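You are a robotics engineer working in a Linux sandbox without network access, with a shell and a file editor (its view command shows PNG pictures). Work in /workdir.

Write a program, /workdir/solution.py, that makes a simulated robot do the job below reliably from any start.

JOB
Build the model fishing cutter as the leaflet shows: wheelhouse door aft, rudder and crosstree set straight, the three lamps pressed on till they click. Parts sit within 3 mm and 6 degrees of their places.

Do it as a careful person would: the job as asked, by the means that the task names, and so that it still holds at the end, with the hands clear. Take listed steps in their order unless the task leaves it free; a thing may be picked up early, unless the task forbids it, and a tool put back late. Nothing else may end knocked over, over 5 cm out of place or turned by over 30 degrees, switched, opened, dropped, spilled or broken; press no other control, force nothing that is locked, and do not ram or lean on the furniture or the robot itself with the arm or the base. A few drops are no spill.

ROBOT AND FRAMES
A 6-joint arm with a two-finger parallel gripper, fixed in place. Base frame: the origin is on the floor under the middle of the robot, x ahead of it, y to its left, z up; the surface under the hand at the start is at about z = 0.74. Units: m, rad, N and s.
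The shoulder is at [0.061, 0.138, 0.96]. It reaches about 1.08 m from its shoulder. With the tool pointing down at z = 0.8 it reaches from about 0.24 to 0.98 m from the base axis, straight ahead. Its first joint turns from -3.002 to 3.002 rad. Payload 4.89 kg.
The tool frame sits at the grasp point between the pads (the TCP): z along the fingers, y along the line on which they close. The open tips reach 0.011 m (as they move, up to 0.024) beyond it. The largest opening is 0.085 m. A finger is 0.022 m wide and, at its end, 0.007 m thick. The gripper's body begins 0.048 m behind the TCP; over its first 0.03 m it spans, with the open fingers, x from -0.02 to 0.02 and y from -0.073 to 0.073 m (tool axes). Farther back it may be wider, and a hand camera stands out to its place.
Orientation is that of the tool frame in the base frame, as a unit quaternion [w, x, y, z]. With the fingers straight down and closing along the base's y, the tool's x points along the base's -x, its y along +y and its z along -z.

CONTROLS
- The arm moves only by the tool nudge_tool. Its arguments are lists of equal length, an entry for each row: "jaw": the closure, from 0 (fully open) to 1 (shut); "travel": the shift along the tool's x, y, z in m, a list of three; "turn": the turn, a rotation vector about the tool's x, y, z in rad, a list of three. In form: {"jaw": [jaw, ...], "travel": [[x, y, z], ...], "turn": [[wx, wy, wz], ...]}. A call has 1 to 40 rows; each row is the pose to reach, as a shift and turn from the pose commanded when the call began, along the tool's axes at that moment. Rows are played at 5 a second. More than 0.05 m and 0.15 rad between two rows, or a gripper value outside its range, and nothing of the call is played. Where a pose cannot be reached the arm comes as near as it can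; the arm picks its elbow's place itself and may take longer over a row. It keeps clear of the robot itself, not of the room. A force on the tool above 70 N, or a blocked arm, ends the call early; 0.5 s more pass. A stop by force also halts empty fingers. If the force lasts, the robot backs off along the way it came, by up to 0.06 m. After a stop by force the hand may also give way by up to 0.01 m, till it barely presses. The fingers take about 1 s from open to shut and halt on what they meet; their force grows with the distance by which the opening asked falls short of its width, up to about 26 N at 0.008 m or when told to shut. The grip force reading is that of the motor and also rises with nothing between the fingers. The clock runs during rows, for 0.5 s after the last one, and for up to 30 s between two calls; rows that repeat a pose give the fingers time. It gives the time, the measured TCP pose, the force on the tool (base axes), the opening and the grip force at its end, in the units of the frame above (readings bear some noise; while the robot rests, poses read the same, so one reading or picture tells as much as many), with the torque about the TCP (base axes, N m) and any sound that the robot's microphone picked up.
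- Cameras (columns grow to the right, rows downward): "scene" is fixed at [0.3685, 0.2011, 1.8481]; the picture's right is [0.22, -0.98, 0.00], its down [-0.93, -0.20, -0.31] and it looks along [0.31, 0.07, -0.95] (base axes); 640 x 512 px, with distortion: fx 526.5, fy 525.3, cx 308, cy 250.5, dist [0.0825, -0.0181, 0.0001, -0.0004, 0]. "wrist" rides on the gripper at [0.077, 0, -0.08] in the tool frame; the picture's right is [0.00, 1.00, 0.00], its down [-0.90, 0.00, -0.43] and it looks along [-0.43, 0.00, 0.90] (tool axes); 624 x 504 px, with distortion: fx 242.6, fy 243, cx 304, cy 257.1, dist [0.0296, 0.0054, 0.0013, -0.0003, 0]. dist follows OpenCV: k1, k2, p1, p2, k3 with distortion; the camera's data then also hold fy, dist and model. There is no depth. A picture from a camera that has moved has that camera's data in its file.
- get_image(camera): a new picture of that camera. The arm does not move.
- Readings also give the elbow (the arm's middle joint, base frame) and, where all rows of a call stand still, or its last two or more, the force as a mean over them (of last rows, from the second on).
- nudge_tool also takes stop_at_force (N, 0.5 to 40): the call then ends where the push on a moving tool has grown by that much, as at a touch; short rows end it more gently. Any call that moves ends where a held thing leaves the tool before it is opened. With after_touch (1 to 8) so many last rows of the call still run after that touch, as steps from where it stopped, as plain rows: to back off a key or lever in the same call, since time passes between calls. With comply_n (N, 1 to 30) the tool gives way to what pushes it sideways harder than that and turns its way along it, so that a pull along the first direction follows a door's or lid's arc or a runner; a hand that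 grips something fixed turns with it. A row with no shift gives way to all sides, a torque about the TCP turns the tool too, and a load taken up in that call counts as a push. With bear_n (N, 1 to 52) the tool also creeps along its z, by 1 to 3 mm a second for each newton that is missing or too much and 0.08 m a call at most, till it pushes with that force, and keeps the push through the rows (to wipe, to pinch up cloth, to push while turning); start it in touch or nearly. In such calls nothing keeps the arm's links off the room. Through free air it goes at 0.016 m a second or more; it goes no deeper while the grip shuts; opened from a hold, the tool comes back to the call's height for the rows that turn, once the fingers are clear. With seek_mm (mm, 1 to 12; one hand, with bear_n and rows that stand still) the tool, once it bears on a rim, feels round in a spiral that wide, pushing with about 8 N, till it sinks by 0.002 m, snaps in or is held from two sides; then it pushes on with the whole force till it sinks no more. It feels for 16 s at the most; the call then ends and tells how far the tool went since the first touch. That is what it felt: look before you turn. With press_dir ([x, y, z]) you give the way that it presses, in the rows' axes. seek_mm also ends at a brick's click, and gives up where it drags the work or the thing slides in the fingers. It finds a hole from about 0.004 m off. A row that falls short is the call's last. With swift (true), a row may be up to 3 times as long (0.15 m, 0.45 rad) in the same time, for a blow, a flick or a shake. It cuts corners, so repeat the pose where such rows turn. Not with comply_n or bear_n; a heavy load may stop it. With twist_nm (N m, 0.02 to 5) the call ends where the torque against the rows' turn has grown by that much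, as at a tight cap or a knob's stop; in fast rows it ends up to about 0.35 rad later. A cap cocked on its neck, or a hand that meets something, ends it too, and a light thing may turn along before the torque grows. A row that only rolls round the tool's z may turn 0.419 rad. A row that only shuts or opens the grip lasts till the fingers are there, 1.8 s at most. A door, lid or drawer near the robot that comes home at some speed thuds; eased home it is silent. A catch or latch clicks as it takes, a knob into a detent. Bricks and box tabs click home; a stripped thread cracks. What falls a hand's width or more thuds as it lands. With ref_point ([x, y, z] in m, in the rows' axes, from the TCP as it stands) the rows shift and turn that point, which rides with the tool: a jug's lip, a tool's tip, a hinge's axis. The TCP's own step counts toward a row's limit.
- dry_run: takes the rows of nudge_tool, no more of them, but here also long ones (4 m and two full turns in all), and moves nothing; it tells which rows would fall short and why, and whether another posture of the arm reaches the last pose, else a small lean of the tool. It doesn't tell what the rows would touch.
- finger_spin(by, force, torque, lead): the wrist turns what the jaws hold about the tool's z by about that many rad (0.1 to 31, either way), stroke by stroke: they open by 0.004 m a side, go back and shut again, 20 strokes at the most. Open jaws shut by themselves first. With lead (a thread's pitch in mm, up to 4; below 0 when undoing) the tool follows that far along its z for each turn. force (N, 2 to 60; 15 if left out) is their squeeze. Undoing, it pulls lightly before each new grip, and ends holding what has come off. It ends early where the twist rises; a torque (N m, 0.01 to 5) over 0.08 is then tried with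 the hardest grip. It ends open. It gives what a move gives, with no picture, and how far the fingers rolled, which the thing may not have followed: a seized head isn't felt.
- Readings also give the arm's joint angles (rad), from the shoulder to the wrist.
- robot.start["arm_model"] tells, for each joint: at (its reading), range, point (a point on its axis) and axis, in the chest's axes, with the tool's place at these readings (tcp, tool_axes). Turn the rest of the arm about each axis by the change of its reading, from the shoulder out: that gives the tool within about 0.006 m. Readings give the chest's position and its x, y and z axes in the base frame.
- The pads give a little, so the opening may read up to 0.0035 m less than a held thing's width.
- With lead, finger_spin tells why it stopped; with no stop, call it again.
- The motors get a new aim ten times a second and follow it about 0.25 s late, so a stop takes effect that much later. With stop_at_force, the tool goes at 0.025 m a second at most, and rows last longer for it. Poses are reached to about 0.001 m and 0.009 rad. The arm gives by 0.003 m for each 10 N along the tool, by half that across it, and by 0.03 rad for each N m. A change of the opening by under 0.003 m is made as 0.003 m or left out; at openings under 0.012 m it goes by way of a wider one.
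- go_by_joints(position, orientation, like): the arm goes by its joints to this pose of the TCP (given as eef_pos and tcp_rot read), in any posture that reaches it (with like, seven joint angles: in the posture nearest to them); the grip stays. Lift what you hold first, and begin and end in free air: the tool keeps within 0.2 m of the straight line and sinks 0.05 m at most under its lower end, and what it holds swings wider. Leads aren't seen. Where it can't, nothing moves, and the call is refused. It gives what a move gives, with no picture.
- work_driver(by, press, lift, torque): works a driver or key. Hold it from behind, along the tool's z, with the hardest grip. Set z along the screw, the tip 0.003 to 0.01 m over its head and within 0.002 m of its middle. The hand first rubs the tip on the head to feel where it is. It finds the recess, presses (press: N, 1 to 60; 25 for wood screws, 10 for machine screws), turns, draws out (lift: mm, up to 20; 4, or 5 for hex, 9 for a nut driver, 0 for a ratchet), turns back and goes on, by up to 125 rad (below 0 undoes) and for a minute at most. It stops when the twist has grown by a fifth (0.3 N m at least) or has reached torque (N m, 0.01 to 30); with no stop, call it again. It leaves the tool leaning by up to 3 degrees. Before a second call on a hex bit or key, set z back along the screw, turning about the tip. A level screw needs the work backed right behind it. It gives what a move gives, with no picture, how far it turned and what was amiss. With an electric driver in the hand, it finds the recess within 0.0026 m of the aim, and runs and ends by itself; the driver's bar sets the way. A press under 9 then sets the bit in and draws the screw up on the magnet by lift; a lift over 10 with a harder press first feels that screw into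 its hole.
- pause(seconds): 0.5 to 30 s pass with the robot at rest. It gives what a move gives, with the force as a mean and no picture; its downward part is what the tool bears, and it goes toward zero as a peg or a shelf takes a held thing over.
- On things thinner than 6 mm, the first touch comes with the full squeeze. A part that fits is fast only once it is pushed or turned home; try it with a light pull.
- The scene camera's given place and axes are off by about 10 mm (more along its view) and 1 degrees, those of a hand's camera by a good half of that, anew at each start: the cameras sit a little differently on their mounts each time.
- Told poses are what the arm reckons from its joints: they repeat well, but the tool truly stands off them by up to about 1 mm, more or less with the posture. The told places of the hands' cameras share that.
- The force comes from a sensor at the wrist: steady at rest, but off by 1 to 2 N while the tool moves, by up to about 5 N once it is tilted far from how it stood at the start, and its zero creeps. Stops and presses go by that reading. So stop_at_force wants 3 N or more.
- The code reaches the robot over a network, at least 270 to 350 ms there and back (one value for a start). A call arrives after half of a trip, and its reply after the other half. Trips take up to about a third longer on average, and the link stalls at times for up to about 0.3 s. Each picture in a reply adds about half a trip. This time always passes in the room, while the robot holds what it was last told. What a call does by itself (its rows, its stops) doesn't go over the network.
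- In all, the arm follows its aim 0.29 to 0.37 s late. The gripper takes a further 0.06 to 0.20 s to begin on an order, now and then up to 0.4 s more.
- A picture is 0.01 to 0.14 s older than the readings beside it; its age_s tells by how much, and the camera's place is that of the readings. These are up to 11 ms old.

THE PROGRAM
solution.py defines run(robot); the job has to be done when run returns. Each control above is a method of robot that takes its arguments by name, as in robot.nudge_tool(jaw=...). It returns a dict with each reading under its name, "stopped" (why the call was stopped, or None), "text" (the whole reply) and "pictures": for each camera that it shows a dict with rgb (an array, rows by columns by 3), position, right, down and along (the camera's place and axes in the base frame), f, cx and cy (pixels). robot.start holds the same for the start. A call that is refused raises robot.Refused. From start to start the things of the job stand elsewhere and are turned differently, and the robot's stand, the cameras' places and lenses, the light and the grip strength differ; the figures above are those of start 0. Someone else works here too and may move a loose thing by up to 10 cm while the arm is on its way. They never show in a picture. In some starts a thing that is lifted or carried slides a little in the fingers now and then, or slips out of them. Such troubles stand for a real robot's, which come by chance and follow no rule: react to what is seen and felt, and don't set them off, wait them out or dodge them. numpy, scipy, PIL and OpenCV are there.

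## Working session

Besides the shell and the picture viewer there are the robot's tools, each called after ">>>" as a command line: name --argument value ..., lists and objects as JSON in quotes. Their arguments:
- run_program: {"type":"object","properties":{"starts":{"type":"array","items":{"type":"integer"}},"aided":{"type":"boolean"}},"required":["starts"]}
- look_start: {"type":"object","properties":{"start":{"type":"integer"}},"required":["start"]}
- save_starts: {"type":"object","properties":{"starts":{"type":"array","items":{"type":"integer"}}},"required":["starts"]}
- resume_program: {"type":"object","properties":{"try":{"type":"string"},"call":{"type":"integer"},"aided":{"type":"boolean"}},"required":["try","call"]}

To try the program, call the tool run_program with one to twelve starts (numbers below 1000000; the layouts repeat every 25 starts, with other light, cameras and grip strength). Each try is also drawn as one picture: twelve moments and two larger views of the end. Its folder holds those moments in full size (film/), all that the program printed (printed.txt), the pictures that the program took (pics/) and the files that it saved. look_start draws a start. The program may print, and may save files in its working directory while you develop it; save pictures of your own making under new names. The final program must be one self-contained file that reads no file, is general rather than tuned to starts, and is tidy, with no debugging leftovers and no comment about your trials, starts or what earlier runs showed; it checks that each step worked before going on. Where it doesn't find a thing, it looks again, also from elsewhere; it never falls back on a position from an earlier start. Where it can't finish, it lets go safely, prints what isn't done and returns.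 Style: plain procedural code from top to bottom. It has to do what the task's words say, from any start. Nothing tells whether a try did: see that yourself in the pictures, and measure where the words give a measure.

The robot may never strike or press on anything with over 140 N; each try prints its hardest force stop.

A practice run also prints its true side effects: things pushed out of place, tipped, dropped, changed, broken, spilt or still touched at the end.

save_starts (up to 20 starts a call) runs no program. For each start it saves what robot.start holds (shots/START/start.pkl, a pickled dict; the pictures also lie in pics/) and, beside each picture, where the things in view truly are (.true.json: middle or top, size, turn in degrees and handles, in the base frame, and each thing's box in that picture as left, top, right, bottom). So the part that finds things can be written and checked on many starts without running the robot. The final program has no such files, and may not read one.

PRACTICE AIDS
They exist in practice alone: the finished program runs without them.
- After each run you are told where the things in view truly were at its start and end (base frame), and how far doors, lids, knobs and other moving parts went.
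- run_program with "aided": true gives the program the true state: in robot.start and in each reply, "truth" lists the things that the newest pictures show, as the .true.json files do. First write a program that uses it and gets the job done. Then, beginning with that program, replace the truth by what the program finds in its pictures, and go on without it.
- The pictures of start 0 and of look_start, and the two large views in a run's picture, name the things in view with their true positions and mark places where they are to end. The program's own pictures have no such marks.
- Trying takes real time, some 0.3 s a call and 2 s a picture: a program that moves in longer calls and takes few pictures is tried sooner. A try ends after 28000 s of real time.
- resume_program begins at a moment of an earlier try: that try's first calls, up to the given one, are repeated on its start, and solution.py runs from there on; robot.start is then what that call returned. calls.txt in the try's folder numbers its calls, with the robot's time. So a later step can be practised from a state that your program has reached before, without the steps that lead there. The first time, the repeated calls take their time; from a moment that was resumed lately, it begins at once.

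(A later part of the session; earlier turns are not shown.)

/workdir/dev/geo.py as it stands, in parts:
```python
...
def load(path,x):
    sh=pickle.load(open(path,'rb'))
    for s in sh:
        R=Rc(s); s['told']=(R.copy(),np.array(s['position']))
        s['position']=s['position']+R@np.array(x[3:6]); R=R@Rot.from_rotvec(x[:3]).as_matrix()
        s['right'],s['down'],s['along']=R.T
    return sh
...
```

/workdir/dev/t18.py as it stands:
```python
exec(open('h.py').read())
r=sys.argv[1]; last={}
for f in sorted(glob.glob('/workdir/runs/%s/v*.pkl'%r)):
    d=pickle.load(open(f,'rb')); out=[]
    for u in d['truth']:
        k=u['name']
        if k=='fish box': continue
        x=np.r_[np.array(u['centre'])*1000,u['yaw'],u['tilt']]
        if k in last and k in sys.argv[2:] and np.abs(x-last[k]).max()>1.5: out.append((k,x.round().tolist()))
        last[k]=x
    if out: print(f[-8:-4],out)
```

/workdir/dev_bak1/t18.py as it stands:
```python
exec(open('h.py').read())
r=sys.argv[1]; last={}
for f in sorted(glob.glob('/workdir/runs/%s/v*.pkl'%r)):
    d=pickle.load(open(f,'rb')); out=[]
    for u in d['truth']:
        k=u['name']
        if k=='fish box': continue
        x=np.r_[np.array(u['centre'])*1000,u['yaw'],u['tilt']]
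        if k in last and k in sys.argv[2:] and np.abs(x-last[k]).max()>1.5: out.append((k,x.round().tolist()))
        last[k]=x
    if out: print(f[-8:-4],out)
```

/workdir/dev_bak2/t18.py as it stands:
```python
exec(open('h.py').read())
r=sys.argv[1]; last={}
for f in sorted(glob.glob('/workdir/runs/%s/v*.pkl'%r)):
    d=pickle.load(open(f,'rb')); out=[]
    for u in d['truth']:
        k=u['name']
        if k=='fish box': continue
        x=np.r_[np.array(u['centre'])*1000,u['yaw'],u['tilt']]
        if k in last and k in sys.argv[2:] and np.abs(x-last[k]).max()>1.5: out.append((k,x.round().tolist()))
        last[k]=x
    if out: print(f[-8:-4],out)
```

>>> run_program --starts '[50,52,55,60]' --aided true

```text
start 50: the program ran to its end; ended at 1354 s after 371 calls; force stops 0; side effects: none; picture: runs/024_start50/film.png
truly, at the start (base frame, m): cutter hull middle [0.755, 0.38, 0.821], turned 176.0 degrees; engine casing middle [0.637, 0.015, 0.76], turned -71.0 degrees; wheelhouse middle [0.496, -0.161, 0.76], turned -70.0 degrees; wheelhouse roof middle [0.481, 0.147, 0.744], turned -123.0 degrees; funnel middle [0.718, 0.127, 0.764], turned 99.0 degrees; fish hatch middle [0.603, 0.249, 0.755], turned -98.0 degrees; lifebuoy middle [0.557, 0.495, 0.745], turned 173.0 degrees; fish box middle [0.683, 0.224, 0.751], turned 9.0 degrees; fish box middle [0.74, -0.069, 0.751], turned -19.0 degrees; capstan middle [0.459, 0.483, 0.752], turned -68.0 degrees; main mast middle [0.72, 0.582, 0.822], turned -117.0 degrees; crosstree middle [0.465, -0.065, 0.744], turned -79.0 degrees; mizzen mast middle [0.684, 0.638, 0.82], turned -117.0 degrees; danish flag middle [0.627, 0.649, 0.782], turned -117.0 degrees; rudder middle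 [0.577, 0.677, 0.792], turned -117.0 degrees; red side lamp middle [0.637, 0.503, 0.747], turned -118.0 degrees
truly, at the end (base frame, m): cutter hull middle [0.753, 0.37, 0.821], turned -179.0 degrees; engine casing middle [0.833, 0.372, 0.842], turned -179.0 degrees; wheelhouse middle [0.853, 0.372, 0.862], turned -179.0 degrees; wheelhouse roof middle [0.853, 0.372, 0.886], turned -179.0 degrees; funnel middle [0.718, 0.127, 0.764], turned 99.0 degrees; fish hatch middle [0.603, 0.249, 0.755], turned -98.0 degrees; lifebuoy middle [0.557, 0.495, 0.745], turned 173.0 degrees; fish box middle [0.683, 0.224, 0.751], turned 9.0 degrees; fish box middle [0.74, -0.069, 0.751], turned -19.0 degrees; capstan middle [0.459, 0.483, 0.752], turned -68.0 degrees; main mast middle [0.656, 0.369, 0.892], turned -119.0 degrees; crosstree middle [0.656, 0.369, 0.931], turned 1.0 degrees; mizzen mast middle [0.94, 0.373, 0.89], turned -179.0 degrees; danish flag middle [0.929, 0.373, 0.957], turned -175.0 degrees; rudder middle [0.578, 0.676, 0.792], turned -117.0 degrees; red side lamp middle [0.637, 0.503, 0.747], turned -118.0 degrees
Not done (not as it should be): rudder, funnel, red lamp, hatch, box, capstan, upper box, lifebuoy.
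36 !! RESULT casing True; 49 !! RESULT wheelhouse True; 62 !! RESULT roof True; 105 !! RESULT green lamp True; 119 !! RESULT mizzen mast True; 133 !! RESULT main mast True; 141 !! TEST DROP flag [804. 519. 920.]; 143 !! mishap: the flag slipped out; 161 !! mishap: the fingers missed the flag; 179 !! mishap: the flag slipped out; 193 !! mishap: the flag is not where it was; 234 !! mishap: the fingers missed the flag; 272 !! mishap: the flag was set aside; 326 !! RESULT flag True; 339 !! RESULT crosstree True; 370 !! RESULT yellow lamp True
calls 371 sim 1354 real 1576

start 52: the program ran to its end; ended at 1068 s after 299 calls; force stops 0; side effects: none; picture: runs/024_start52/film.png
truly, at the start (base frame, m): cutter hull middle [0.477, -0.639, 0.821], turned -31.0 degrees; engine casing middle [0.088, -0.861, 0.76], turned 150.0 degrees; wheelhouse middle [0.229, -0.621, 0.76], turned 91.0 degrees; wheelhouse roof middle [0.28, -0.772, 0.744], turned 141.0 degrees; funnel middle [0.318, -0.688, 0.764], turned 54.0 degrees; fish hatch middle [0.132, -0.974, 0.755], turned -137.0 degrees; lifebuoy middle [0.495, -0.299, 0.745], turned 164.0 degrees; fish box middle [0.249, -0.903, 0.751], turned -126.0 degrees; fish box middle [0.267, -0.482, 0.751], turned -152.0 degrees; capstan middle [0.463, -0.856, 0.752], turned 0.0 degrees; main mast middle [0.719, -0.589, 0.822], turned -159.0 degrees; crosstree middle [0.192, -0.832, 0.744], turned -64.0 degrees; mizzen mast middle [0.73, -0.524, 0.82], turned -159.0 degrees; danish flag middle [0.695, -0.477, 0.782], turned -159.0 degrees; rudder middle [0.676, -0.423, 0.792], turned -159.0 degrees; red side lamp middle [0.552, -0.327, 0.747], turned -19.0 degrees
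truly, at the end (base frame, m): cutter hull middle [0.477, -0.639, 0.821], turned -31.0 degrees; engine casing middle [0.408, -0.597, 0.842], turned -31.0 degrees; wheelhouse middle [0.391, -0.587, 0.862], turned -31.0 degrees; wheelhouse roof middle [0.39, -0.588, 0.886], turned 149.0 degrees; funnel middle [0.318, -0.688, 0.764], turned 54.0 degrees; fish hatch middle [0.132, -0.974, 0.755], turned -137.0 degrees; lifebuoy middle [0.495, -0.299, 0.745], turned 164.0 degrees; fish box middle [0.249, -0.903, 0.751], turned -126.0 degrees; fish box middle [0.267, -0.482, 0.751], turned -152.0 degrees; capstan middle [0.463, -0.856, 0.752], turned 0.0 degrees; main mast middle [0.559, -0.689, 0.892], turned -164.0 degrees; crosstree middle [0.559, -0.689, 0.931], turned -31.0 degrees; mizzen mast middle [0.317, -0.542, 0.89], turned -31.0 degrees; danish flag middle [0.327, -0.546, 0.957], turned -29.0 degrees; rudder middle [0.677, -0.423, 0.792], turned -159.0 degrees; red side lamp middle [0.552, -0.327, 0.747], turned -19.0 degrees
Not done (not as it should be): rudder, funnel, red lamp, hatch, box, capstan, upper box, lifebuoy.
26 !! mishap: the casing is not where it was; 51 !! RESULT casing True; 64 !! RESULT wheelhouse True; 78 !! RESULT roof True; 110 !! RESULT green lamp True; 124 !! RESULT mizzen mast True; 139 !! RESULT main mast True; 147 !! TEST DROP flag [ 654. -498.  918.]; 149 !! mishap: the flag slipped out; 168 !! mishap: the fingers missed the flag; 216 !! RESULT flag True; 229 !! RESULT crosstree True; 241 !! mishap: the yellow lamp was set aside; 298 !! RESULT yellow lamp True
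calls 299 sim 1068 real 1321

start 55: the program ran to its end; ended at 1710 s after 380 calls; force stops 0; side effects: none; picture: runs/024_start55/film.png
truly, at the start (base frame, m): cutter hull middle [0.432, -0.659, 0.821], turned -133.0 degrees; engine casing middle [0.233, -0.848, 0.76], turned -147.0 degrees; wheelhouse middle [0.202, -0.661, 0.76], turned -117.0 degrees; wheelhouse roof middle [0.038, -0.872, 0.744], turned -118.0 degrees; funnel middle [0.422, -0.424, 0.764], turned -59.0 degrees; fish hatch middle [0.439, -0.822, 0.755], turned -76.0 degrees; lifebuoy middle [0.294, -0.621, 0.745], turned 167.0 degrees; fish box middle [0.393, -0.481, 0.751], turned -166.0 degrees; fish box middle [0.096, -0.796, 0.751], turned 61.0 degrees; capstan middle [0.134, -0.609, 0.752], turned 41.0 degrees; main mast middle [0.744, -0.458, 0.822], turned -123.0 degrees; crosstree middle [-0.009, -0.758, 0.744], turned 71.0 degrees; mizzen mast middle [0.716, -0.398, 0.82], turned -123.0 degrees; danish flag middle [0.661, -0.38, 0.782], turned -123.0 degrees; rudder middle [0.614, -0.348, 0.792], turned -123.0 degrees; red side lamp middle [0.384, -0.33, 0.747], turned -144.0 degrees
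truly, at the end (base frame, m): cutter hull middle [0.431, -0.66, 0.821], turned -133.0 degrees; engine casing middle [0.486, -0.602, 0.842], turned -133.0 degrees; wheelhouse middle [0.499, -0.587, 0.862], turned -133.0 degrees; wheelhouse roof middle [0.5, -0.587, 0.886], turned -134.0 degrees; funnel middle [0.422, -0.424, 0.764], turned -59.0 degrees; fish hatch middle [0.439, -0.822, 0.755], turned -76.0 degrees; lifebuoy middle [0.294, -0.621, 0.745], turned 167.0 degrees; fish box middle [0.393, -0.481, 0.751], turned -166.0 degrees; fish box middle [0.096, -0.796, 0.751], turned 61.0 degrees; capstan middle [0.134, -0.609, 0.752], turned 41.0 degrees; main mast middle [0.365, -0.73, 0.892], turned -145.0 degrees; crosstree middle [0.365, -0.73, 0.931], turned 46.0 degrees; mizzen mast middle [0.559, -0.523, 0.89], turned -133.0 degrees; danish flag middle [0.563, -0.522, 0.744], turned 157.0 degrees; rudder middle [0.614, -0.347, 0.792], turned -124.0 degrees; red side lamp middle [0.384, -0.33, 0.747], turned -144.0 degrees
Not done (not as it should be): rudder, funnel, red lamp, hatch, box, capstan, upper box, lifebuoy, flag.
 !! RESULT roof True; 117 !! RESULT green lamp True; 139 !! RESULT mizzen mast True; 153 !! RESULT main mast True; 161 !! TEST DROP flag [ 595. -483.  964.]; 163 !! mishap: the flag slipped out; 183 !! mishap: the fingers missed the flag; 200 !! mishap: the fingers missed the flag; 219 !! mishap: the fingers missed the flag; 235 !! mishap: the flag slipped out; 245 !! mishap: there is no room to grip the flag; 256 !! mishap: there is no room to grip the flag; 267 !! mishap: there is no room to grip the flag; 278 !! mishap: there is no room to grip the flag; 289 !! mishap: there is no room to grip the flag; 300 !! mishap: there is no room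 to grip the flag; 311 !! mishap: there is no room to grip the flag; 322 !! mishap: there is no room to grip the flag; 333 !! mishap: there is no room to grip the flag; 334 !! RESULT flag False; 348 !! RESULT crosstree True; 379 !! RESULT yellow lamp True
calls 380 sim 1710 real 1908

start 60: the program ran to its end; ended at 993 s after 306 calls; force stops 0; side effects: none; picture: runs/024_start60/film.png
truly, at the start (base frame, m): cutter hull middle [0.409, -0.69, 0.821], turned -137.0 degrees; engine casing middle [0.245, -0.987, 0.76], turned -15.0 degrees; wheelhouse middle [0.409, -0.869, 0.76], turned -143.0 degrees; wheelhouse roof middle [0.141, -0.918, 0.744], turned -82.0 degrees; funnel middle [0.277, -0.611, 0.764], turned -120.0 degrees; fish hatch middle [0.168, -0.605, 0.755], turned 162.0 degrees; lifebuoy middle [0.175, -0.797, 0.745], turned 62.0 degrees; fish box middle [0.341, -0.478, 0.751], turned -149.0 degrees; fish box middle [0.066, -0.839, 0.751], turned -46.0 degrees; capstan middle [0.359, -0.366, 0.752], turned -118.0 degrees; main mast middle [0.787, -0.527, 0.822], turned -150.0 degrees; crosstree middle [0.084, -0.753, 0.744], turned -130.0 degrees; mizzen mast middle [0.788, -0.461, 0.82], turned -150.0 degrees; danish flag middle [0.747, -0.42, 0.782], turned -150.0 degrees; rudder middle [0.72, -0.369, 0.792], turned -150.0 degrees; red side lamp middle [0.553, -0.434, 0.747], turned -147.0 degrees
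truly, at the end (base frame, m): cutter hull middle [0.409, -0.69, 0.821], turned -137.0 degrees; engine casing middle [0.468, -0.635, 0.842], turned -137.0 degrees; wheelhouse middle [0.482, -0.622, 0.862], turned -137.0 degrees; wheelhouse roof middle [0.482, -0.622, 0.886], turned -137.0 degrees; funnel middle [0.277, -0.611, 0.764], turned -120.0 degrees; fish hatch middle [0.168, -0.605, 0.755], turned 162.0 degrees; lifebuoy middle [0.175, -0.797, 0.745], turned 62.0 degrees; fish box middle [0.341, -0.478, 0.751], turned -149.0 degrees; fish box middle [0.066, -0.839, 0.751], turned -46.0 degrees; capstan middle [0.359, -0.366, 0.752], turned -118.0 degrees; main mast middle [0.339, -0.756, 0.892], turned 179.0 degrees; crosstree middle [0.338, -0.756, 0.931], turned -137.0 degrees; mizzen mast middle [0.545, -0.562, 0.89], turned -137.0 degrees; danish flag middle [0.537, -0.57, 0.956], turned -137.0 degrees; rudder middle [0.721, -0.37, 0.792], turned -150.0 degrees; red side lamp middle [0.553, -0.434, 0.747], turned -147.0 degrees
Not done (not as it should be): rudder, funnel, red lamp, hatch, box, capstan, upper box, lifebuoy.
49 !! RESULT casing True; 62 !! RESULT wheelhouse True; 75 !! RESULT roof True; 118 !! RESULT green lamp True; 131 !! RESULT mizzen mast True; 145 !! RESULT main mast True; 153 !! TEST DROP flag [ 672. -487.  907.]; 155 !! mishap: the flag slipped out; 181 !! mishap: the flag was set aside; 246 !! RESULT flag True; 259 !! RESULT crosstree True; 305 !! RESULT yellow lamp True
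calls 306 sim 993 real 1185
```

```bash
cd /workdir/dev; python t18.py 024_start50 "cutter hull"; cd ../runs; for s in 50 52 55 60; do echo "--- $s"; grep -B4 -A3 "pressed" 024_start$s/log.txt | cut -c1-150 | grep -E "pressed|stop_at_force': 35|confirm .*lamp"; done
```

```text
0276 [('cutter hull', [753.0, 370.0, 821.0, -179.0, 0.0])]
--- 50
 103  337    play 23 {'stop_at_force': 35} [-0.1  0.3 20.1] [-3.4  1.1 34.4] 0.0  ['heard: snap'] snap
 103  337   pressed [ 0.11  0.34 -0.12] snap
 105  340   confirm green lamp 0.69 [-0.04  0.35 -0.24 -0.13  0.1   0.09]
 368 1348    play 24 {'stop_at_force': 35} [ 1.6  0.9 20.3] [0.4 0.2 5.8] 0.0 stopped in row 24: the force on the tool changed by as much as was asked
 368 1348   pressed [ 1.92  1.03 -2.18] snap
 370 1351   confirm yellow lamp 0.8 [-0.77  0.79  0.36 -0.16 -0.22 -0.  ]
--- 52
 108  397    play 23 {'stop_at_force': 35} [-0.2  0.1 20.7] [0.  0.8 4.2] 0.0 stopped in row 20: the force on the tool changed by as much as was asked
 108  397   pressed [-0.46 -0.49 -0.91] snap
 110  399   confirm green lamp 0.54 [ 0.6   0.38 -0.36 -0.06  0.69 -0.03]
 296 1063    play 24 {'stop_at_force': 35} [-1.1 -0.3 19.2] [-0.1  0.6 32. ] 0.0  ['heard: snap'] snap
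 296 1063   pressed [-0.76 -0.57 -3.05] snap
 298 1066   confirm yellow lamp 0.97 [-1.01  0.96  0.91 -0.55 -0.71 -0.02]
--- 55
 115  402    play 24 {'stop_at_force': 35} [-0.3  0.  21. ] [-0.4  1.3  2.7] 0.0 stopped in row 23: the force on the tool changed by as much as was as
 115  402   pressed [ 0.19  0.1  -0.56] snap
 117  404   confirm green lamp 0.66 [ 0.57  0.47 -0.3  -0.37  0.34  0.02]
 377 1705    play 23 {'stop_at_force': 35} [-0.6 -0.9 19.9] [-0.2  0.5 34.6] 0.0  ['heard: snap'] snap
 377 1705   pressed [-0.5  -1.24 -2.8 ] snap
 379 1708   confirm yellow lamp 0.85 [-0.85 -0.04  0.36 -0.07 -0.27 -0.29]
--- 60
 116  387    play 23 {'stop_at_force': 35} [-0.1  0.  20.7] [-0.9  1.1  2.9] 0.0 stopped in row 22: the force on the tool changed by as much as was as
 116  387   pressed [-0.26 -0.84 -0.86] snap
 118  389   confirm green lamp 0.61 [-0.22  0.13 -0.08 -0.01 -0.28 -0.01]
 303  987    play 24 {'stop_at_force': 35} [ 0.3 -1.6 20.5] [-0.6 -0.2  4.9] 0.0 stopped in row 24: the force on the tool changed by as much as was as
 303  987   pressed [-0.09 -1.96 -2.1 ] snap
 305  990   confirm yellow lamp 0.92 [-0.57  0.43  0.61  0.74 -0.17  0.23]
```

```bash
cd /workdir/runs; for s in 50 52 55 60; do echo "--- $s"; awk '/TEST DROP/{f=1} /RESULT flag/{f=0} f' 024_start$s/log.txt | grep -E "plan|confirm flag|mishap|play 4  |stop_at_force': 6|lowered|locate flag" | grep -v " 0.0  *$" | sed 's/np.float64//; s/array//g' | cut -c1-140 | head -64; done
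```

```text
--- 50
 143  454 !! mishap: the flag slipped out
 153  489  locate flag 0.95 [624.94 436.51 758.97 -82.01  77.73 -94.35]
 153  489   plan None None cpu 760
 157  527   confirm flag 0.74 [ 0.11 -0.21  1.28  0.87 -2.17 -0.2 ]
 158  532    play 19 {'stop_at_force': 6} [0.8 1.5 2.2] [ 1.8  1.5 -1.6] 33.6 stopped in row 19: the force on the tool changed by as much as
 160  536    play 4  [ 0.1 -0.1 -1. ] [ 1.   0.5 -1.7] 34.0   
 161  539 !! mishap: the fingers missed the flag
 162  541    play 4  [0.1 0.4 0.1] [ 1.1  1.3 -1.2] 34.0   
 171  579  locate flag 0.97 [611.38 431.71 760.88 -87.83  70.01 -87.44]
 171  579   plan None None cpu 862
 176  629   confirm flag 0.8 [-0.16 -0.3  -0.13 -0.6   1.45  0.18]
 177  634    play 14 {'stop_at_force': 6} [ 0.4 -0.3  1.4] [0.3 0.2 3.2] 33.2   
 178  636    play 4  [0.4 0.  0.2] [1.2 0.  2.6] 26.8   
 179  638 !! mishap: the flag slipped out
 180  640    play 4  [-0.1  0.4 -0.1] [ 1.   1.4 -1.7] 2.0   
 188  665  locate flag 0.63 [623.87 433.68 741.55   7.61  -2.2  117.55]
 188  665   plan None None cpu 947
 193  708   confirm flag 0.27 [ 0.34 -1.14 -0.02 -0.46 -0.12 -4.16]
 193  708 !! mishap: the flag is not where it was
 194  711    play 4  [-0.6 -0.2 -0. ] [ 0.5  0.3 -1.2] 20.8   
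 202  738  locate flag 0 [623.87 433.68 741.55   7.61  -2.2  117.55]
 217  782  locate flag 0 [623.87 433.68 741.55   7.61  -2.2  117.55]
 226  831  locate flag 0.67 [624.7  411.56 755.69 -72.79  92.8   67.47]
 226  831   plan None None cpu 1098
 232  885   confirm flag 0.57 [ 0.04 -0.27 -1.36 -0.12  0.03 -0.04]
 233  889    play 19 {'stop_at_force': 6} [ 6.4 11.4 26.7] [ 1.6  1.  -0.5] 6.0 stopped in row 12: the force on the tool changed by as much 
 234  891    play 4  [ 0.2  0.1 -0.1] [ 1.   0.8 -0.7] 6.0   
 234  891 !! mishap: the fingers missed the flag
 243  919  locate flag 0 [624.93 410.23 756.   -72.9   92.74  67.54]
 258  966  locate flag 0.73 [625.15 440.53 746.71  47.97  58.18 -90.47]
 258  966   plan None None cpu 1202
 263 1002   confirm flag 0.61 [-0.15  0.3  -0.48 -0.75 -0.16  0.33]
 264 1007    play 19 {'stop_at_force': 6} [ 0.2 -0.1 -0.5] [ 1.2  1.  -0.4] 6.8   
 265 1010    play 4  [0.  0.  0.1] [ 1.1  0.9 -0.2] 2.0   
 271 1034    play 4  [0.  0.1 0. ] [0.6 0.  1.7] 32.0   
 272 1036 !! mishap: the flag was set aside
 283 1074  locate flag 0.93 [ 595.89 -205.82  747.71   85.91   37.6    48.82]
 283 1074   plan mizzen mast ((13.6), 49.3, 'lean', ([53., 37.]), ([ 595.89, -205.82,  747.71,   85.91,   37.6 ,   48.82])) cpu 1314
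 288 1106   confirm flag 0.79 [ 0.32 -0.27 -0.35  0.11  0.79 -0.  ]
 289 1111    play 19 {'stop_at_force': 6} [ 0.5 -0.  -0.7] [-0.8  1.2  2.8] 64.4   
 290 1114    play 4  [ 0.7 -0.9  2.2] [-0.5  0.   7.9] 49.6   
 293 1124    play 4  [-0.7 -0.4  0.1] [-3.3 -0.9  2.6] 49.6   
 304 1165    play 4  [-0.2 -0.1 -0.1] [ 0.8 -0.6 -0.9] 49.6   
 310 1190   lowered [-0.33  0.09 16.61]
 312 1194   lowered [-0.26 -0.51 16.41]
 314 1198   lowered [-0.27 -0.38 16.51]
 316 1202   lowered [ 0.   -0.05 16.41]
 318 1209   lowered [ 0.08 -0.29 -1.79]
 322 1220    play 4  [-0.8 -0.7 -1.1] [-2.  -0.3  3.8] 58.4   
 326 1226   confirm flag 0.76 [-0.95  0.26 -1.28  0.07 -0.01  2.72]
--- 52
 149  521 !! mishap: the flag slipped out
 152  532    play 4  [ 0.5  0.1 -0. ] [ 0.2  0.4 -0.5] 85.1   
 159  554  locate flag 0.91 [ 593.01 -499.72  747.24   90.16   -1.58   10.57]
 159  554   plan None ((13.55), 49.3, 'lean', ([0., 0.]), ([ 593.01, -499.72,  747.24,   90.16,   -1.58,   10.57])) cpu 853
 164  594   confirm flag 0.74 [ 0.18  0.09 -0.46  0.08  0.58 -0.  ]
 165  600    play 19 {'stop_at_force': 6} [ 0.4 -0.4  0.3] [0.6 0.  0. ] 64.0   
 166  602    play 4  [ 2.4 -0.1 11.5] [ 4.6  4.4 24. ] 12.8   
 167  606    play 4  [ 0.3 -0.1  3. ] [ 0.5  0.2 -0.6] 64.8   
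 168  608 !! mishap: the fingers missed the flag
 169  609    play 4  [ 0.5 -0.1  0.3] [ 0.3  0.4 -0.7] 64.8   
 177  640  locate flag 0.89 [ 579.02 -499.26  747.24   90.09   -2.81    9.34]
 177  640   plan None ((13.53), 49.3, 'lean', ([8., 8.]), ([ 579.02, -499.26,  747.24,   90.09,   -2.81,    9.34])) cpu 936
 182  680   confirm flag 0.7 [ 0.12  0.08 -0.44  0.08  0.6   0.  ]
 183  686    play 19 {'stop_at_force': 6} [-0.2  0.1 -0.1] [ 0.9  0.5 -0.4] 64.3   
 184  688    play 4  [ 0.4 -0.2  1.5] [0.9 0.6 2. ] 49.6   
 187  701    play 4  [0.2 0.4 0.1] [ 0.  -0.6 -0.5] 49.6   
 190  709   lowered [ 0.07  0.07 -3.01]
 191  711    play 4  [0.  0.  0.1] [-0.1 -0.5 -0.5] 58.4   
 195  716   confirm flag 0.68 [ 0.41  0.14  0.02 -0.05 -0.38 -0.  ]
 195  716   plan mizzen mast ((11.03), 49.3, 'lean', ([60., 30.]), ([ 677.31, -243.93,  747.43,   55.22,   94.01,  100.59])) cpu 992
 199  740   confirm flag 0.79 [-0.35  0.03  0.22  0.15  1.12  0.  ]
 200  746    play 19 {'stop_at_force': 6} [ 0.4 -0.   0.7] [-1.4 -3.5  0.2] 64.3   
 201  748    play 4  [ 0.  -0.1  0.3] [-2.1 -3.4  3.5] 49.6   
 208  774   lowered [ 0.22 -0.43 -1.02]
 212  785    play 4  [ 0.3 -0.2 -1.1] [-0.6 -2.3  0.1] 58.4   
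 216  791   confirm flag 0.76 [-0.29  1.29 -1.64  0.29 -0.45  1.69]
--- 55
 163  527 !! mishap: the flag slipped out
 173  564  locate flag 0.89 [ 542.23 -513.45  747.07  -15.22 -125.54 -126.45]
 173  564   plan None None cpu 827
 179  606   confirm flag 0.83 [-0.54  0.25 -0.68  0.25  1.8   0.  ]
 180  612    play 18 {'stop_at_force': 6} [1.3 0.  0.8] [-0.6  0.3  1. ] 16.0   
 182  617    play 4  [0.  0.3 0.3] [-0.3  0.5 -1. ] 16.0   
 183  620 !! mishap: the fingers missed the flag
 192  651  locate flag 0.92 [ 541.24 -517.26  747.07  -15.05 -125.49 -126.38]
 192  651   plan None None cpu 923
 196  690   confirm flag 0.87 [-0.63  0.39  0.02  0.18  1.31 -0.  ]
 197  695    play 14 {'stop_at_force': 6} [-0.8  0.4  0.4] [-1.   1.5 -0.2] 15.7   
 199  699    play 4  [ 0.  -0.1  0.3] [-0.9  0.9 -0.9] 16.0   
 200  702 !! mishap: the fingers missed the flag
 209  733  locate flag 0.92 [ 541.35 -520.84  747.07  -14.97 -125.47 -126.34]
 209  733   plan None None cpu 984
 215  784   confirm flag 0.83 [-0.48  0.13 -0.71  0.2   1.49  0.  ]
 216  789    play 18 {'stop_at_force': 6} [0.4 0.7 2.4] [-0.6  0.7  0.3] 17.6 stopped in row 18: the force on the tool changed by as much as
 218  793    play 4  [-0.2 -0.3 -1.6] [-0.7  0.9 -0.1] 17.9   
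 219  796 !! mishap: the fingers missed the flag
 220  797    play 4  [-0.3  0.1 -0.7] [-0.2  0.5 -1. ] 17.9   
 228  827  locate flag 0.92 [ 543.5  -527.49  747.07  -10.4  -123.98 -124.26]
 228  827   plan None ((14.04), 49.3, 'lean', ([38., 50.]), ([ 543.5 , -527.49,  747.07,  -10.4 , -123.98, -124.26])) cpu 1105
 232  875   confirm flag 0.87 [-0.71  0.54 -0.13  0.23  1.7  -0.  ]
 233  879    play 14 {'stop_at_force': 6} [-0.7  0.6  0.5] [-1.6  1.3 -0.5] 56.0   
 234  881    play 4  [ 0.5 -0.1  0.9] [-0.6  1.7  1.8] 49.6   
 235  883 !! mishap: the flag slipped out
 245  915  locate flag 0.94 [ 541.4  -528.36  747.07   33.2   114.84  118.26]
 245  915   plan None None cpu 1166
 245  915 !! mishap: there is no room to grip the flag
 256  991  locate flag 0.93 [ 541.48 -528.21  747.07   33.56  114.55  118.03]
 256  991   plan None None cpu 1230
 256  991 !! mishap: there is no room to grip the flag
 267 1067  locate flag 0.92 [ 541.44 -528.12  747.07   33.57  114.55  118.03]
 267 1067   plan None None cpu 1305
 267 1067 !! mishap: there is no room to grip the flag
 268 1099    play 4  [0.  0.1 0.1] [-0.8  0.7 -0.7] 85.1   
 278 1144  locate flag 0.93 [ 541.38 -528.03  747.07   33.66  114.48  117.97]
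 278 1144   plan None None cpu 1378
 278 1144 !! mishap: there is no room to grip the flag
 289 1221  locate flag 0.94 [ 541.37 -527.9   747.07   33.78  114.38  117.89]
 289 1221   plan None None cpu 1445
 289 1221 !! mishap: there is no room to grip the flag
 290 1254    play 4  [ 0.1 -0.1  0.7] [-0.8 -0.1 -0.5] 85.1   
 300 1298  locate flag 0.93 [ 541.4  -528.3   747.07   33.46  114.64  118.1 ]
 300 1298   plan None None cpu 1516
 300 1298 !! mishap: there is no room to grip the flag
 311 1376  locate flag 0.92 [ 541.55 -528.17  747.07   33.66  114.48  117.97]
 311 1376   plan None None cpu 1598
 311 1376 !! mishap: there is no room to grip the flag
 312 1408    play 4  [ 0.2  0.2 -0.2] [-0.7  0.6 -0.7] 85.1   
 322 1453  locate flag 0.92 [ 541.43 -528.17  747.07   33.52  114.59  118.05]
 322 1453   plan None None cpu 1672
 322 1453 !! mishap: there is no room to grip the flag
 333 1531  locate flag 0.96 [ 541.47 -528.18  747.07   33.22  114.82  118.25]
 333 1531   plan None None cpu 1745
 333 1531 !! mishap: there is no room to grip the flag
--- 60
 155  495 !! mishap: the flag slipped out
 165  530  locate flag 0.93 [ 633.37 -569.32  747.48   83.12   46.65   57.42]
 165  530   plan None None cpu 788
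 169  551   confirm flag 0.79 [ 0.15  0.3  -0.38  0.02  0.16 -0.  ]
 170  557    play 19 {'stop_at_force': 6} [-0.2  0.3  0.9] [ 0.  -0.7  1.6] 36.8 stopped in row 19: the force on the tool changed by as much
 171  559    play 4  [0.3 0.4 0.6] [-0.1 -0.1  2. ] 30.7   
 176  576   lowered [ 0.14 -0.01 -2.61]
 177  578    play 4  [-0.1  0.   0. ] [ 0.7 -0.7  0.3] 40.3   
 181  584   confirm flag 0.75 [-1.04  0.35 -1.81  0.06  0.46 -0.  ]
 181  584 !! mishap: the flag was set aside
 190  615    play 4  [-0.1  0.7 -0.2] [ 0.6  0.  -0.2] 85.3   
 191  615  locate flag 0.86 [ 544.12 -309.72  747.48   79.44  -46.23  -35.12]
 191  615   plan None ((13.1), 49.3, 'lean', ([38., 50.]), ([ 544.12, -309.72,  747.48,   79.44,  -46.23,  -35.12])) cpu 908
 195  656   confirm flag 0.86 [-0.16  0.49  0.35  0.2   1.49 -0.  ]
 196  661    play 19 {'stop_at_force': 6} [-1.   0.1 -0.3] [-1.2 -1.2  0.2] 56.3   
 197  663    play 4  [ 0.5 -0.3  0.9] [-2.5 -0.6  2.8] 49.6   
 203  681   lowered [-0.97  0.02  1.64]
 204  683    play 4  [0.  0.  0.1] [ 0.3 -0.8  0.4] 58.3   
 208  689   confirm flag 0.7 [ 0.16  4.76 -0.41  0.49  0.13  4.38]
 208  689   plan mizzen mast ((1.95), 14, 'lean', ([7., 1.]), ([ 591.07, -252.14,  741.08,   -9.67,   -2.99, -175.3 ])) cpu 948
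 213  706   confirm flag 0.56 [ 1.36 -2.35 -0.25 -0.22 -0.06 -1.98]
 214  711    play 18 {'stop_at_force': 6} [-0.1 -0.1 -0.3] [ 0.2 -0.5  1.1] 28.4   
 215  714    play 4  [0.  0.  0.1] [ 0.1 -0.4  0.7] 13.9   
 221  731   lowered [-0.21 -0.47 -0.14]
 225  742    play 4  [ 0.   0.  -0.1] [-0.7 -0.5  0.3] 23.2   
 229  748   confirm flag 0.79 [-1.05 -0.73 -0.65  0.01 -3.51  1.07]
 229  748   plan nudge ((1.35), 14, 'lean', ([4., 1.]), ([ 521.37, -583.05,  941.95,   -5.07,   -2.47, -137.16])) cpu 990
 234  763   confirm flag 0.76 [ 0.15  0.36 -0.33  0.27 -1.25 -0.84]
 235  769    play 19 {'stop_at_force': 6} [-0.4 -0.3  0. ] [ 0.  -0.6  0.3] 29.3   
 236  771    play 4  [0.  0.  0.1] [-0.3 -0.9  0.3] 13.9   
 238  776   lowered [ 0.03 -0.28 -1.41]
 242  786    play 4  [0.  0.1 0. ] [-0.1 -0.6  0.2] 23.2   
 246  793   confirm flag 0.76 [-1.56  0.07 -1.23 -0.71 -1.47  1.07]
```

```bash
cd /workdir/runs; awk '$1>=226 && $1<=284' 024_start50/log.txt | grep -vE "^ *[0-9]+ +[0-9]+ {8}" | grep -vE "stock (rack|funnel|roof|red|box|caps|life|yellow|hatch|cross)" | cut -c1-170; cd ../dev; python - <<'E'
import pickle,glob,numpy as np
for f in sorted(glob.glob('/workdir/runs/024_start50/v*.pkl')):
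    d=pickle.load(open(f,'rb'))
    n=int(f[-8:-4])
    if 150<n<285:
        print(n,[(u['name'][:6],np.round(np.array(u['centre'])*1000).astype(int).tolist(),round(u['yaw']),round(u['tilt'])) for u in d['truth'] if u['name'] in('cutter hull','danish flag')])
E
```

```text
 226  831  stock hull 3 0.7
 226  831  locate flag 0.67 [624.7  411.56 755.69 -72.79  92.8   67.47]
 226  831   off seat [ 285.69 -189.43    1.87    0.98] False
 226  831   plan None None cpu 1098
 226  831   hold 0.3 [-39.13  -1.12  33.59 133.84   0.   120.37]
 226  831   go [646. 474. 827.] height 857 spare 2.0 [20, 12]
 227  870    play 38  [-0.2  0.3  0.7] [ 0.6  0.3 -0.8] 6.0   
 228  879    play 38  [-0.2 -0.2 -0.2] [ 1.4  0.5 -0.5] 6.0   
 229  882    play 9  [ 0.5 -0.1 -0.7] [ 1.3  0.6 -0.5] 6.0   
 231  885    play 10  [-0.1  0.   0.5] [ 1.7  1.1 -1.1] 6.0   
 232  885   confirm flag 0.57 [ 0.04 -0.27 -1.36 -0.12  0.03 -0.04]
 233  889    play 19 {'stop_at_force': 6} [ 6.4 11.4 26.7] [ 1.6  1.  -0.5] 6.0 stopped in row 12: the force on the tool changed by as much as was asked; the commanded po
 234  891    play 4  [ 0.2  0.1 -0.1] [ 1.   0.8 -0.7] 6.0   
 234  891 !! mishap: the fingers missed the flag
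 235  893    play 5  [-0.2  0.5  0.6] [ 1.4  0.6 -1.1] 6.0   
 235  893 == flag attempt 5
 235  893   go [ 638.  448. 1020.] height 855 spare 10.0 [10, 20]
 236  895    play 8  [ 0.5 -0.7 -0.4] [0.4 0.1 0.2] 85.2   
 237  895   go [673. 367. 977.] height 977 spare 9.3 [20, 20]
 238  901    play 20  [ 0.3  0.4 -0.3] [-0.8  0.2  1.8] 85.2   
 239  901   go [557. 368. 968.] height 968 spare 5.1 [20, 20]
 240  909    play 33  [-0.1 -0.   0.2] [-1.1 -1.3  1.5] 85.2   
 241  909   go [588. 500. 975.] height 969 spare 4.5 [20, 20]
 242  919    play 40  [-0.1 -0.3 -0.6] [ 0.3 -0.9 -1. ] 85.2   
 243  919  stock hull 3 0.74
 243  919  locate flag 0 [624.93 410.23 756.   -72.9   92.74  67.54]
 243  919   go [ 451.  415. 1036.] height 975 spare 10.0 [20, 20]
 244  938    play 38  [ 0.  -0.4 -0. ] [ 0.5 -0.3  1. ] 85.2   
 245  942    play 10  [-0.   0.2 -0. ] [ 0.4 -0.1  0.2] 85.2   
 246  942   go [ 605.  167. 1036.] height 1036 spare 10.0 [20, 20]
 247  945    play 10  [-0.2 -0.2  0.6] [0.7 0.  0.7] 85.2   
 248  945   go [ 616. -125. 1036.] height 1036 spare 10.0 [20, 20]
 249  949    play 10  [-0.  -0.   0.7] [0.3 0.5 0.7] 85.2   
 250  949   go [ 864. -208. 1036.] height 1036 spare 10.0 [20, 20]
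 251  955    play 26  [ 0.1 -0.6  0.4] [-0.1 -0.2  1.1] 85.2   
 252  955   go [ 885.   90. 1036.] height 1036 spare 10.0 [20, 20]
 253  959    play 10  [ 0.2 -0.  -0.4] [ 0.6 -0.9  0.9] 85.2   
 254  959   go [ 794.  387. 1036.] height 1035 spare 10.0 [20, 20]
 255  962    play 10  [0.5 0.6 0.2] [0.8 0.4 1. ] 85.2   
 256  962   go [ 610.  622. 1036.] height 1036 spare 10.0 [20, 20]
 257  966    play 10  [0.  0.1 0.3] [ 0.  -0.4  0.7] 85.2   
 258  966  stock hull 3 0.73
 258  966  locate flag 0.73 [625.15 440.53 746.71  47.97  58.18 -90.47]
 258  966   off seat [ 290.99 -198.4     1.16    1.12] False
 258  966   plan None None cpu 1202
 258  966   hold 1.3 [-43.94  -0.59   6.26   0.    91.51   0.  ]
 258  966   go [645. 470. 834.] height 834 spare 0.4 [20, 6]
 259  996    play 10  [-0.4 -0.4  0.1] [ 0.8  1.2 -1. ] 6.8   
 260  998    play 3 {'stop_at_force': 12} [ 0.4  0.1 -0. ] [ 1.8  0.7 -0.8] 6.8   
 262 1002    play 10  [0.1 0.  0. ] [ 1.   0.5 -0.6] 6.8   
 263 1002   confirm flag 0.61 [-0.15  0.3  -0.48 -0.75 -0.16  0.33]
 264 1007    play 19 {'stop_at_force': 6} [ 0.2 -0.1 -0.5] [ 1.2  1.  -0.4] 6.8   
 265 1010    play 4  [0.  0.  0.1] [ 1.1  0.9 -0.2] 2.0   
 266 1012    play 6  [-1.2  1.5 -1.1] [ 0.5  3.6 -4.4] 2.0   
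 266 1012   go [ 608. -199.  832.] height 1059 spare 1.2 [-8, 3]
 267 1015    play 1 {'stop_at_force': 12} [ 0.6 -0.6  0.6] [ 0.2  3.  -1.8] 2.0   
 268 1024    play 40  [ 1.  -0.5  2.7] [ 0.3 -0.1  1. ] 2.0   
 269 1026    play 2  [0.3 0.2 0.2] [0.3 0.1 1.2] 2.0   
 270 1031    play 26 {'stop_at_force': 4} [ 0.1 -0.3  8.1] [0.6 0.  2.2] 2.0 stopped in row 23: the force on the tool changed by as much as was asked; the commanded pose 
 271 1034    play 4  [0.  0.1 0. ] [0.6 0.  1.7] 32.0   
 272 1036    play 7  [0.  0.2 0. ] [ 0.  -0.3  0.5] 32.0   
 272 1036 !! mishap: the flag was set aside
 273 1038    play 5  [-0.1 -0.2  0. ] [ 0.5 -0.1  0.5] 32.0   
 273 1038 == flag attempt 6
 273 1038   go [ 629. -203.  991.] height 890 spare 10.0 [20, 20]
 274 1046    play 35  [-0.5 -0.  -0.6] [-0.4  0.2  0.3] 85.2   
 275 1049    play 7  [ 1.2 -0.3  0.4] [ 0.4 -0.4  0.6] 85.2   
 276 1049   go [ 589. -275.  977.] height 977 spare 10.0 [20, 20]
 277 1054    play 20  [-0.9 -0.1  0.1] [-1.  -0.4  2.6] 85.2   
 278 1054   go [ 526. -176.  968.] height 968 spare 10.0 [20, 20]
 279 1063    play 34  [ 0.1 -0.3  0. ] [ 0.1 -1.   0.5] 85.2   
 280 1063   go [ 654. -132.  975.] height 968 spare 10.0 [20, 20]
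 281 1072    play 37  [-0.4  1.3  0.7] [ 0.8  0.3 -0.4] 85.2   
 282 1074    play 3  [ 0.4  0.1 -0.4] [ 1.1  0.4 -0.9] 85.2   
 283 1074  locate flag 0.93 [ 595.89 -205.82  747.71   85.91   37.6    48.82]
 283 1074   off seat [ 654.45 -197.87    1.56    2.12] False
 283 1074   plan mizzen mast (np.float64(13.6), 49.3, 'lean', array([53., 37.]), array([ 595.89, -205.82,  747.71,   85.91,   37.6 ,   48.82])) cpu 1314
 283 1074   hold 49.3 [-15.28  18.08  26.84 113.25  99.41 -38.44]
 283 1074   go [ 640. -258.  794.] height 824 spare 2.0 [20, 1]
 284 1100    play 23  [ 0.3 -0.5 -0.3] [-0.6  1.6  1.7] 64.4   
151 [('cutter', [755, 380, 821], 176, 0), ('danish', [647, 448, 753], -106, 89)]
153 [('cutter', [755, 380, 821], 176, 0), ('danish', [647, 448, 753], -106, 89)]
155 [('cutter', [755, 380, 821], 176, 0), ('danish', [647, 448, 753], -106, 89)]
157 [('cutter', [755, 380, 821], 176, 0), ('danish', [647, 448, 753], -106, 89)]
165 [('cutter', [755, 380, 821], 176, 0), ('danish', [631, 446, 753], -98, 88)]
167 [('cutter', [755, 380, 821], 176, 0), ('danish', [631, 446, 753], -98, 88)]
169 [('cutter', [755, 380, 821], 176, 0), ('danish', [631, 446, 753], -98, 88)]
171 [('cutter', [755, 380, 821], 176, 0), ('danish', [631, 446, 753], -98, 88)]
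176 [('cutter', [755, 380, 821], 176, 0), ('danish', [631, 446, 753], -98, 88)]
182 [('cutter', [755, 380, 821], 176, 0), ('danish', [630, 433, 768], -121, 69)]
184 [('cutter', [755, 380, 821], 176, 0), ('danish', [630, 433, 768], -121, 69)]
186 [('cutter', [755, 380, 821], 176, 0), ('danish', [630, 433, 768], -121, 69)]
188 [('cutter', [755, 380, 821], 176, 0), ('danish', [630, 433, 768], -121, 69)]
191 [('cutter', [755, 380, 821], 176, 0), ('danish', [630, 433, 768], -121, 69)]
193 [('cutter', [755, 380, 821], 176, 0), ('danish', [630, 433, 768], -121, 69)]
196 [('cutter', [755, 380, 821], 176, 0), ('danish', [630, 433, 768], -121, 69)]
198 [('cutter', [755, 380, 821], 176, 0), ('danish', [630, 433, 768], -121, 69)]
200 [('cutter', [755, 380, 821], 176, 0), ('danish', [630, 433, 768], -121, 69)]
202 [('cutter', [755, 380, 821], 176, 0), ('danish', [630, 433, 768], -121, 69)]
205 [('cutter', [755, 380, 821], 176, 0), ('danish', [630, 433, 768], -121, 69)]
207 [('cutter', [755, 380, 821], 176, 0), ('danish', [630, 433, 768], -121, 69)]
209 [('cutter', [755, 380, 821], 176, 0), ('danish', [630, 433, 768], -121, 69)]
211 [('cutter', [755, 380, 821], 176, 0), ('danish', [630, 433, 768], -121, 69)]
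213 [('cutter', [755, 380, 821], 176, 0), ('danish', [630, 433, 768], -121, 69)]
215 [('cutter', [755, 380, 821], 176, 0), ('danish', [630, 433, 768], -121, 69)]
217 [('cutter', [755, 380, 821], 176, 0), ('danish', [630, 433, 768], -121, 69)]
219 [('cutter', [755, 380, 821], 176, 0), ('danish', [630, 433, 768], -121, 69)]
221 [('cutter', [755, 380, 821], 176, 0), ('danish', [630, 433, 768], -121, 69)]
223 [('cutter', [755, 380, 821], 176, 0), ('danish', [630, 433, 768], -121, 69)]
226 [('cutter', [755, 380, 821], 176, 0), ('danish', [630, 433, 768], -121, 69)]
230 [('cutter', [755, 380, 821], 176, 0), ('danish', [630, 433, 768], -121, 69)]
232 [('cutter', [755, 380, 821], 176, 0), ('danish', [630, 433, 768], -121, 69)]
237 [('cutter', [755, 380, 821], 176, 0), ('danish', [630, 433, 768], -121, 69)]
239 [('cutter', [755, 380, 821], 176, 0), ('danish', [630, 433, 768], -121, 69)]
241 [('cutter', [755, 380, 821], 176, 0), ('danish', [630, 433, 768], -121, 69)]
243 [('cutter', [755, 380, 821], 176, 0), ('danish', [630, 433, 768], -121, 69)]
246 [('cutter', [755, 380, 821], 176, 0), ('danish', [630, 433, 768], -121, 69)]
248 [('cutter', [755, 380, 821], 176, 0), ('danish', [630, 433, 768], -121, 69)]
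250 [('cutter', [755, 380, 821], 176, 0), ('danish', [630, 433, 768], -121, 69)]
252 [('cutter', [755, 380, 821], 176, 0), ('danish', [630, 433, 768], -121, 69)]
254 [('cutter', [755, 380, 821], 176, 0), ('danish', [630, 433, 768], -121, 69)]
256 [('cutter', [755, 380, 821], 176, 0), ('danish', [630, 433, 768], -121, 69)]
258 [('cutter', [755, 380, 821], 176, 0), ('danish', [630, 433, 768], -121, 69)]
261 [('cutter', [755, 380, 821], 176, 0), ('danish', [630, 433, 768], -121, 69)]
263 [('cutter', [755, 380, 821], 176, 0), ('danish', [630, 433, 768], -121, 69)]
276 [('cutter', [753, 370, 821], -179, 0), ('danish', [600, -229, 744], 56, 90)]
278 [('cutter', [753, 370, 821], -179, 0), ('danish', [600, -229, 744], 56, 90)]
280 [('cutter', [753, 370, 821], -179, 0), ('danish', [600, -229, 744], 56, 90)]
283 [('cutter', [753, 370, 821], -179, 0), ('danish', [600, -229, 744], 56, 90)]
```

```bash
cd /workdir/runs; awk '$1>=229 && $1<=262' 024_start52/log.txt | grep -vE "^ *[0-9]+ +[0-9]+ {8}" | grep -vE "stock " | sed 's/np.float64//; s/array//g' | cut -c1-170; grep "!!" 024_start55/log.txt | head -8;  grep "==" 024_start60/log.txt | tr '\n' ';'; awk '$1>=20 && $1<=50' 024_start60/log.txt | grep -vE "^ *[0-9]+ +[0-9]+ {8}" | grep -E "plan|confirm|lowered|mishap"| sed 's/np.float64//; s/array//g' | cut -c1-170
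```

```text
 229  829   base hull 0.82 [ 0.16  0.02  0.21  0.    0.   -0.01]
 229  829   confirm crosstree 0.74 [-0.28  0.12 -0.15  0.17 -0.64  0.14]
 229  829 == crosstree attempt 1
 229  829   off seat [ 0.31 -0.15  0.01  0.  ] False
 229  829 !! RESULT crosstree True
 229  829 == yellow lamp attempt 0
 229  829   off seat [ 251.34 -204.84    1.57    0.  ] False
 229  829   plan None None cpu 1083
 229  829   hold 14.1 [-15.45  15.45  11.66  36.45  88.   -34.41]
 229  829   go [ 493. -457.  819.] height 999 spare 1.3 [20, 20]
 230  842    play 14  [-1.2 -0.5  0. ] [ 0.3 -0.2  0.1] 19.5   
 231  842   confirm yellow lamp 0.89 [-0.4  -0.32  0.2  -1.63  1.63  0.  ]
 232  847    play 14 {'stop_at_force': 6} [ 0.1 -0.2  0.1] [0.7 0.1 0. ] 19.5   
 233  849    play 4  [0.1 0.  0. ] [0.6 0.1 0.1] 14.7   
 234  851    play 6  [ 0.  -0.1  0.1] [ 0.3 -0.5 -1. ] 14.7   
 234  851   go [ 641. -249.  804.] height 834 spare 2.0 [-5, -5]
 235  855    play 15  [-0.9  0.6 -0.4] [-0.1  0.  -0.2] 14.7   
 236  858    play 8 {'stop_at_force': 5} [0.2 0.2 0.6] [ 0.4 -0.2 -0.3] 14.7   
 237  859    play 3 {'stop_at_force': 5} [-0.6  0.2  0.2] [0.3 0.  0.2] 14.7   
 238  862    play 17 {'stop_at_force': 4} [ 0.4 -0.3 10.7] [ 0.2 -0.3  0.1] 14.7 stopped in row 10: the force on the tool changed by as much as was asked; the commanded p
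 238  862   lowered [ 0.41 -0.38 -0.16]
 239  864    play 4  [0. 0. 0.] [-0.1  0.1 -0.3] 24.3   
 240  866    play 7  [ 0.1 -0.4 -0.3] [ 0.6 -0.1 -1.2] 24.3   
 241  866   confirm yellow lamp 0.81 [-1.25 -1.14  0.27 -0.36  0.36 -0.  ]
 241  866 !! mishap: the yellow lamp was set aside
 242  869    play 5  [0.1 0.  0. ] [ 0.1 -0.1 -0.8] 24.3   
 242  869 == yellow lamp attempt 1
 242  869   go [ 651. -250.  991.] height 848 spare 10.0 [20, 20]
 243  877    play 35  [-0.2  0.  -0.1] [ 0.5  0.3 -0.6] 85.1   
 244  879    play 5  [ 0.1 -0.   0.4] [-0.2  0.3 -0.7] 85.1   
 245  879   go [ 607. -319.  977.] height 977 spare 10.0 [20, 20]
 246  884    play 20  [ 0.2 -0.1  0.1] [ 1.6  2.3 -0.5] 85.1   
 247  884   go [ 550. -217.  968.] height 968 spare 10.0 [20, 20]
 248  893    play 33  [0.1 0.2 0.5] [0.6 1.4 0.6] 85.1   
 249  893   go [ 681. -180.  974.] height 969 spare 10.0 [20, 20]
 250  902    play 37  [ 0.1  0.1 -0.1] [-0.7 -1.4 -0.3] 85.1   
 251  903    play 3  [-0.5 -0.7 -0.5] [-0.8 -2.   0.5] 85.1   
 252  903  locate hull 0.19 [ 478.17 -640.72  740.9     0.      0.    -31.09]
 252  903   go [ 591. -207. 1035.] height 974 spare 10.0 [20, 20]
 253  929    play 37  [0.1 0.2 1.2] [ 0.5 -0.7 -0.5] 85.1   
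 254  933    play 13  [ 0.7  0.4 -0.4] [ 0.3  0.5 -0.5] 85.1   
 255  933   go [ 419. -443. 1035.] height 1035 spare 10.0 [20, 20]
 256  936    play 10  [-0.1 -0.5 -1.2] [ 1.   0.4 -0.5] 85.1   
 257  936   go [ 152. -563. 1035.] height 1034 spare 10.0 [20, 20]
 258  940    play 10  [-0.1 -0.2  0.3] [ 0.6  0.  -0.7] 85.1   
 259  940   go [ 168. -823. 1035.] height 1035 spare 10.0 [20, 20]
 260  946    play 26  [ 0.5  0.1 -0.1] [ 0.   0.4 -0.6] 85.1   
 261  946   go [ 452. -732. 1035.] height 1035 spare 10.0 [20, 20]
 262  950    play 10  [ 0.5 -1.  -0.3] [ 0.4 -0.9  0. ] 85.1   
  35  126 !! RESULT casing True
  38  140 !! mishap: the wheelhouse is not where it was
  61  235 !! RESULT wheelhouse True
  74  271 !! RESULT roof True
 117  404 !! RESULT green lamp True
 139  458 !! RESULT mizzen mast True
 153  499 !! RESULT main mast True
 161  523 !! TEST DROP flag [ 595. -483.  964.]
  22   65 == casing attempt 0;  35  135 == casing attempt 1;  49  178 == casing attempt 2;  49  178 == wheelhouse attempt 0;  62  215 == wheelhouse attempt 1;  62  215 == roof attempt 0;  75  252 == roof attempt 1;  75  252 == green lamp attempt 0;  87  297 == green lamp attempt 1;  99  340 == green lamp attempt 2; 112  372 == green lamp attempt 3; 118  389 == green lamp attempt 4; 118  389 == mizzen mast attempt 0; 131  426 == mizzen mast attempt 1; 131  426 == main mast attempt 0; 145  466 == main mast attempt 1; 145  466 == flag attempt 0; 156  497 == flag attempt 1; 182  587 == flag attempt 2; 208  689 == flag attempt 3; 229  748 == flag attempt 4; 246  793 == flag attempt 5; 246  793 == crosstree attempt 0; 259  829 == crosstree attempt 1; 259  829 == yellow lamp attempt 0; 272  880 == yellow lamp attempt 1; 286  936 == yellow lamp attempt 2; 299  972 == yellow lamp attempt 3; 305  990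 == yellow lamp attempt 4;  22   65   plan None ((10.54), 8, 'lean', ([30., 30.]), ([ 244.15, -987.02,  740.55,    0.  ,    0.  ,  -15.36])) cpu 220
  25  105   confirm casing 0.98 [ 0.06 -0.51 -0.06  0.    0.    0.03]
  32  130   lowered [ 0.49  0.06 -0.11]
  35  135   confirm casing 0.98 [ 0.57 -0.83 -0.25  0.    0.    1.15]
  35  135   plan hull ((0.82), 56, 'lean', ([0., 0.]), ([ 701.32, -187.75,  740.3 ,    0.  ,    0.  ,    1.15])) cpu 297
  37  139   confirm casing 0.98 [ 0.3   0.15 -0.11  0.    0.   -0.01]
  46  174   lowered [-0.13 -0.23 -0.04]
  49  178   confirm casing 0.98 [-0.22 -0.23 -0.2  -0.22  0.18 -0.17]
  49  178   plan hull ((1.81), 48, 'lean', ([8., 8.]), ([ 408.58, -868.79,  740.55,   -0.  ,   -0.  , -143.29])) cpu 354
```

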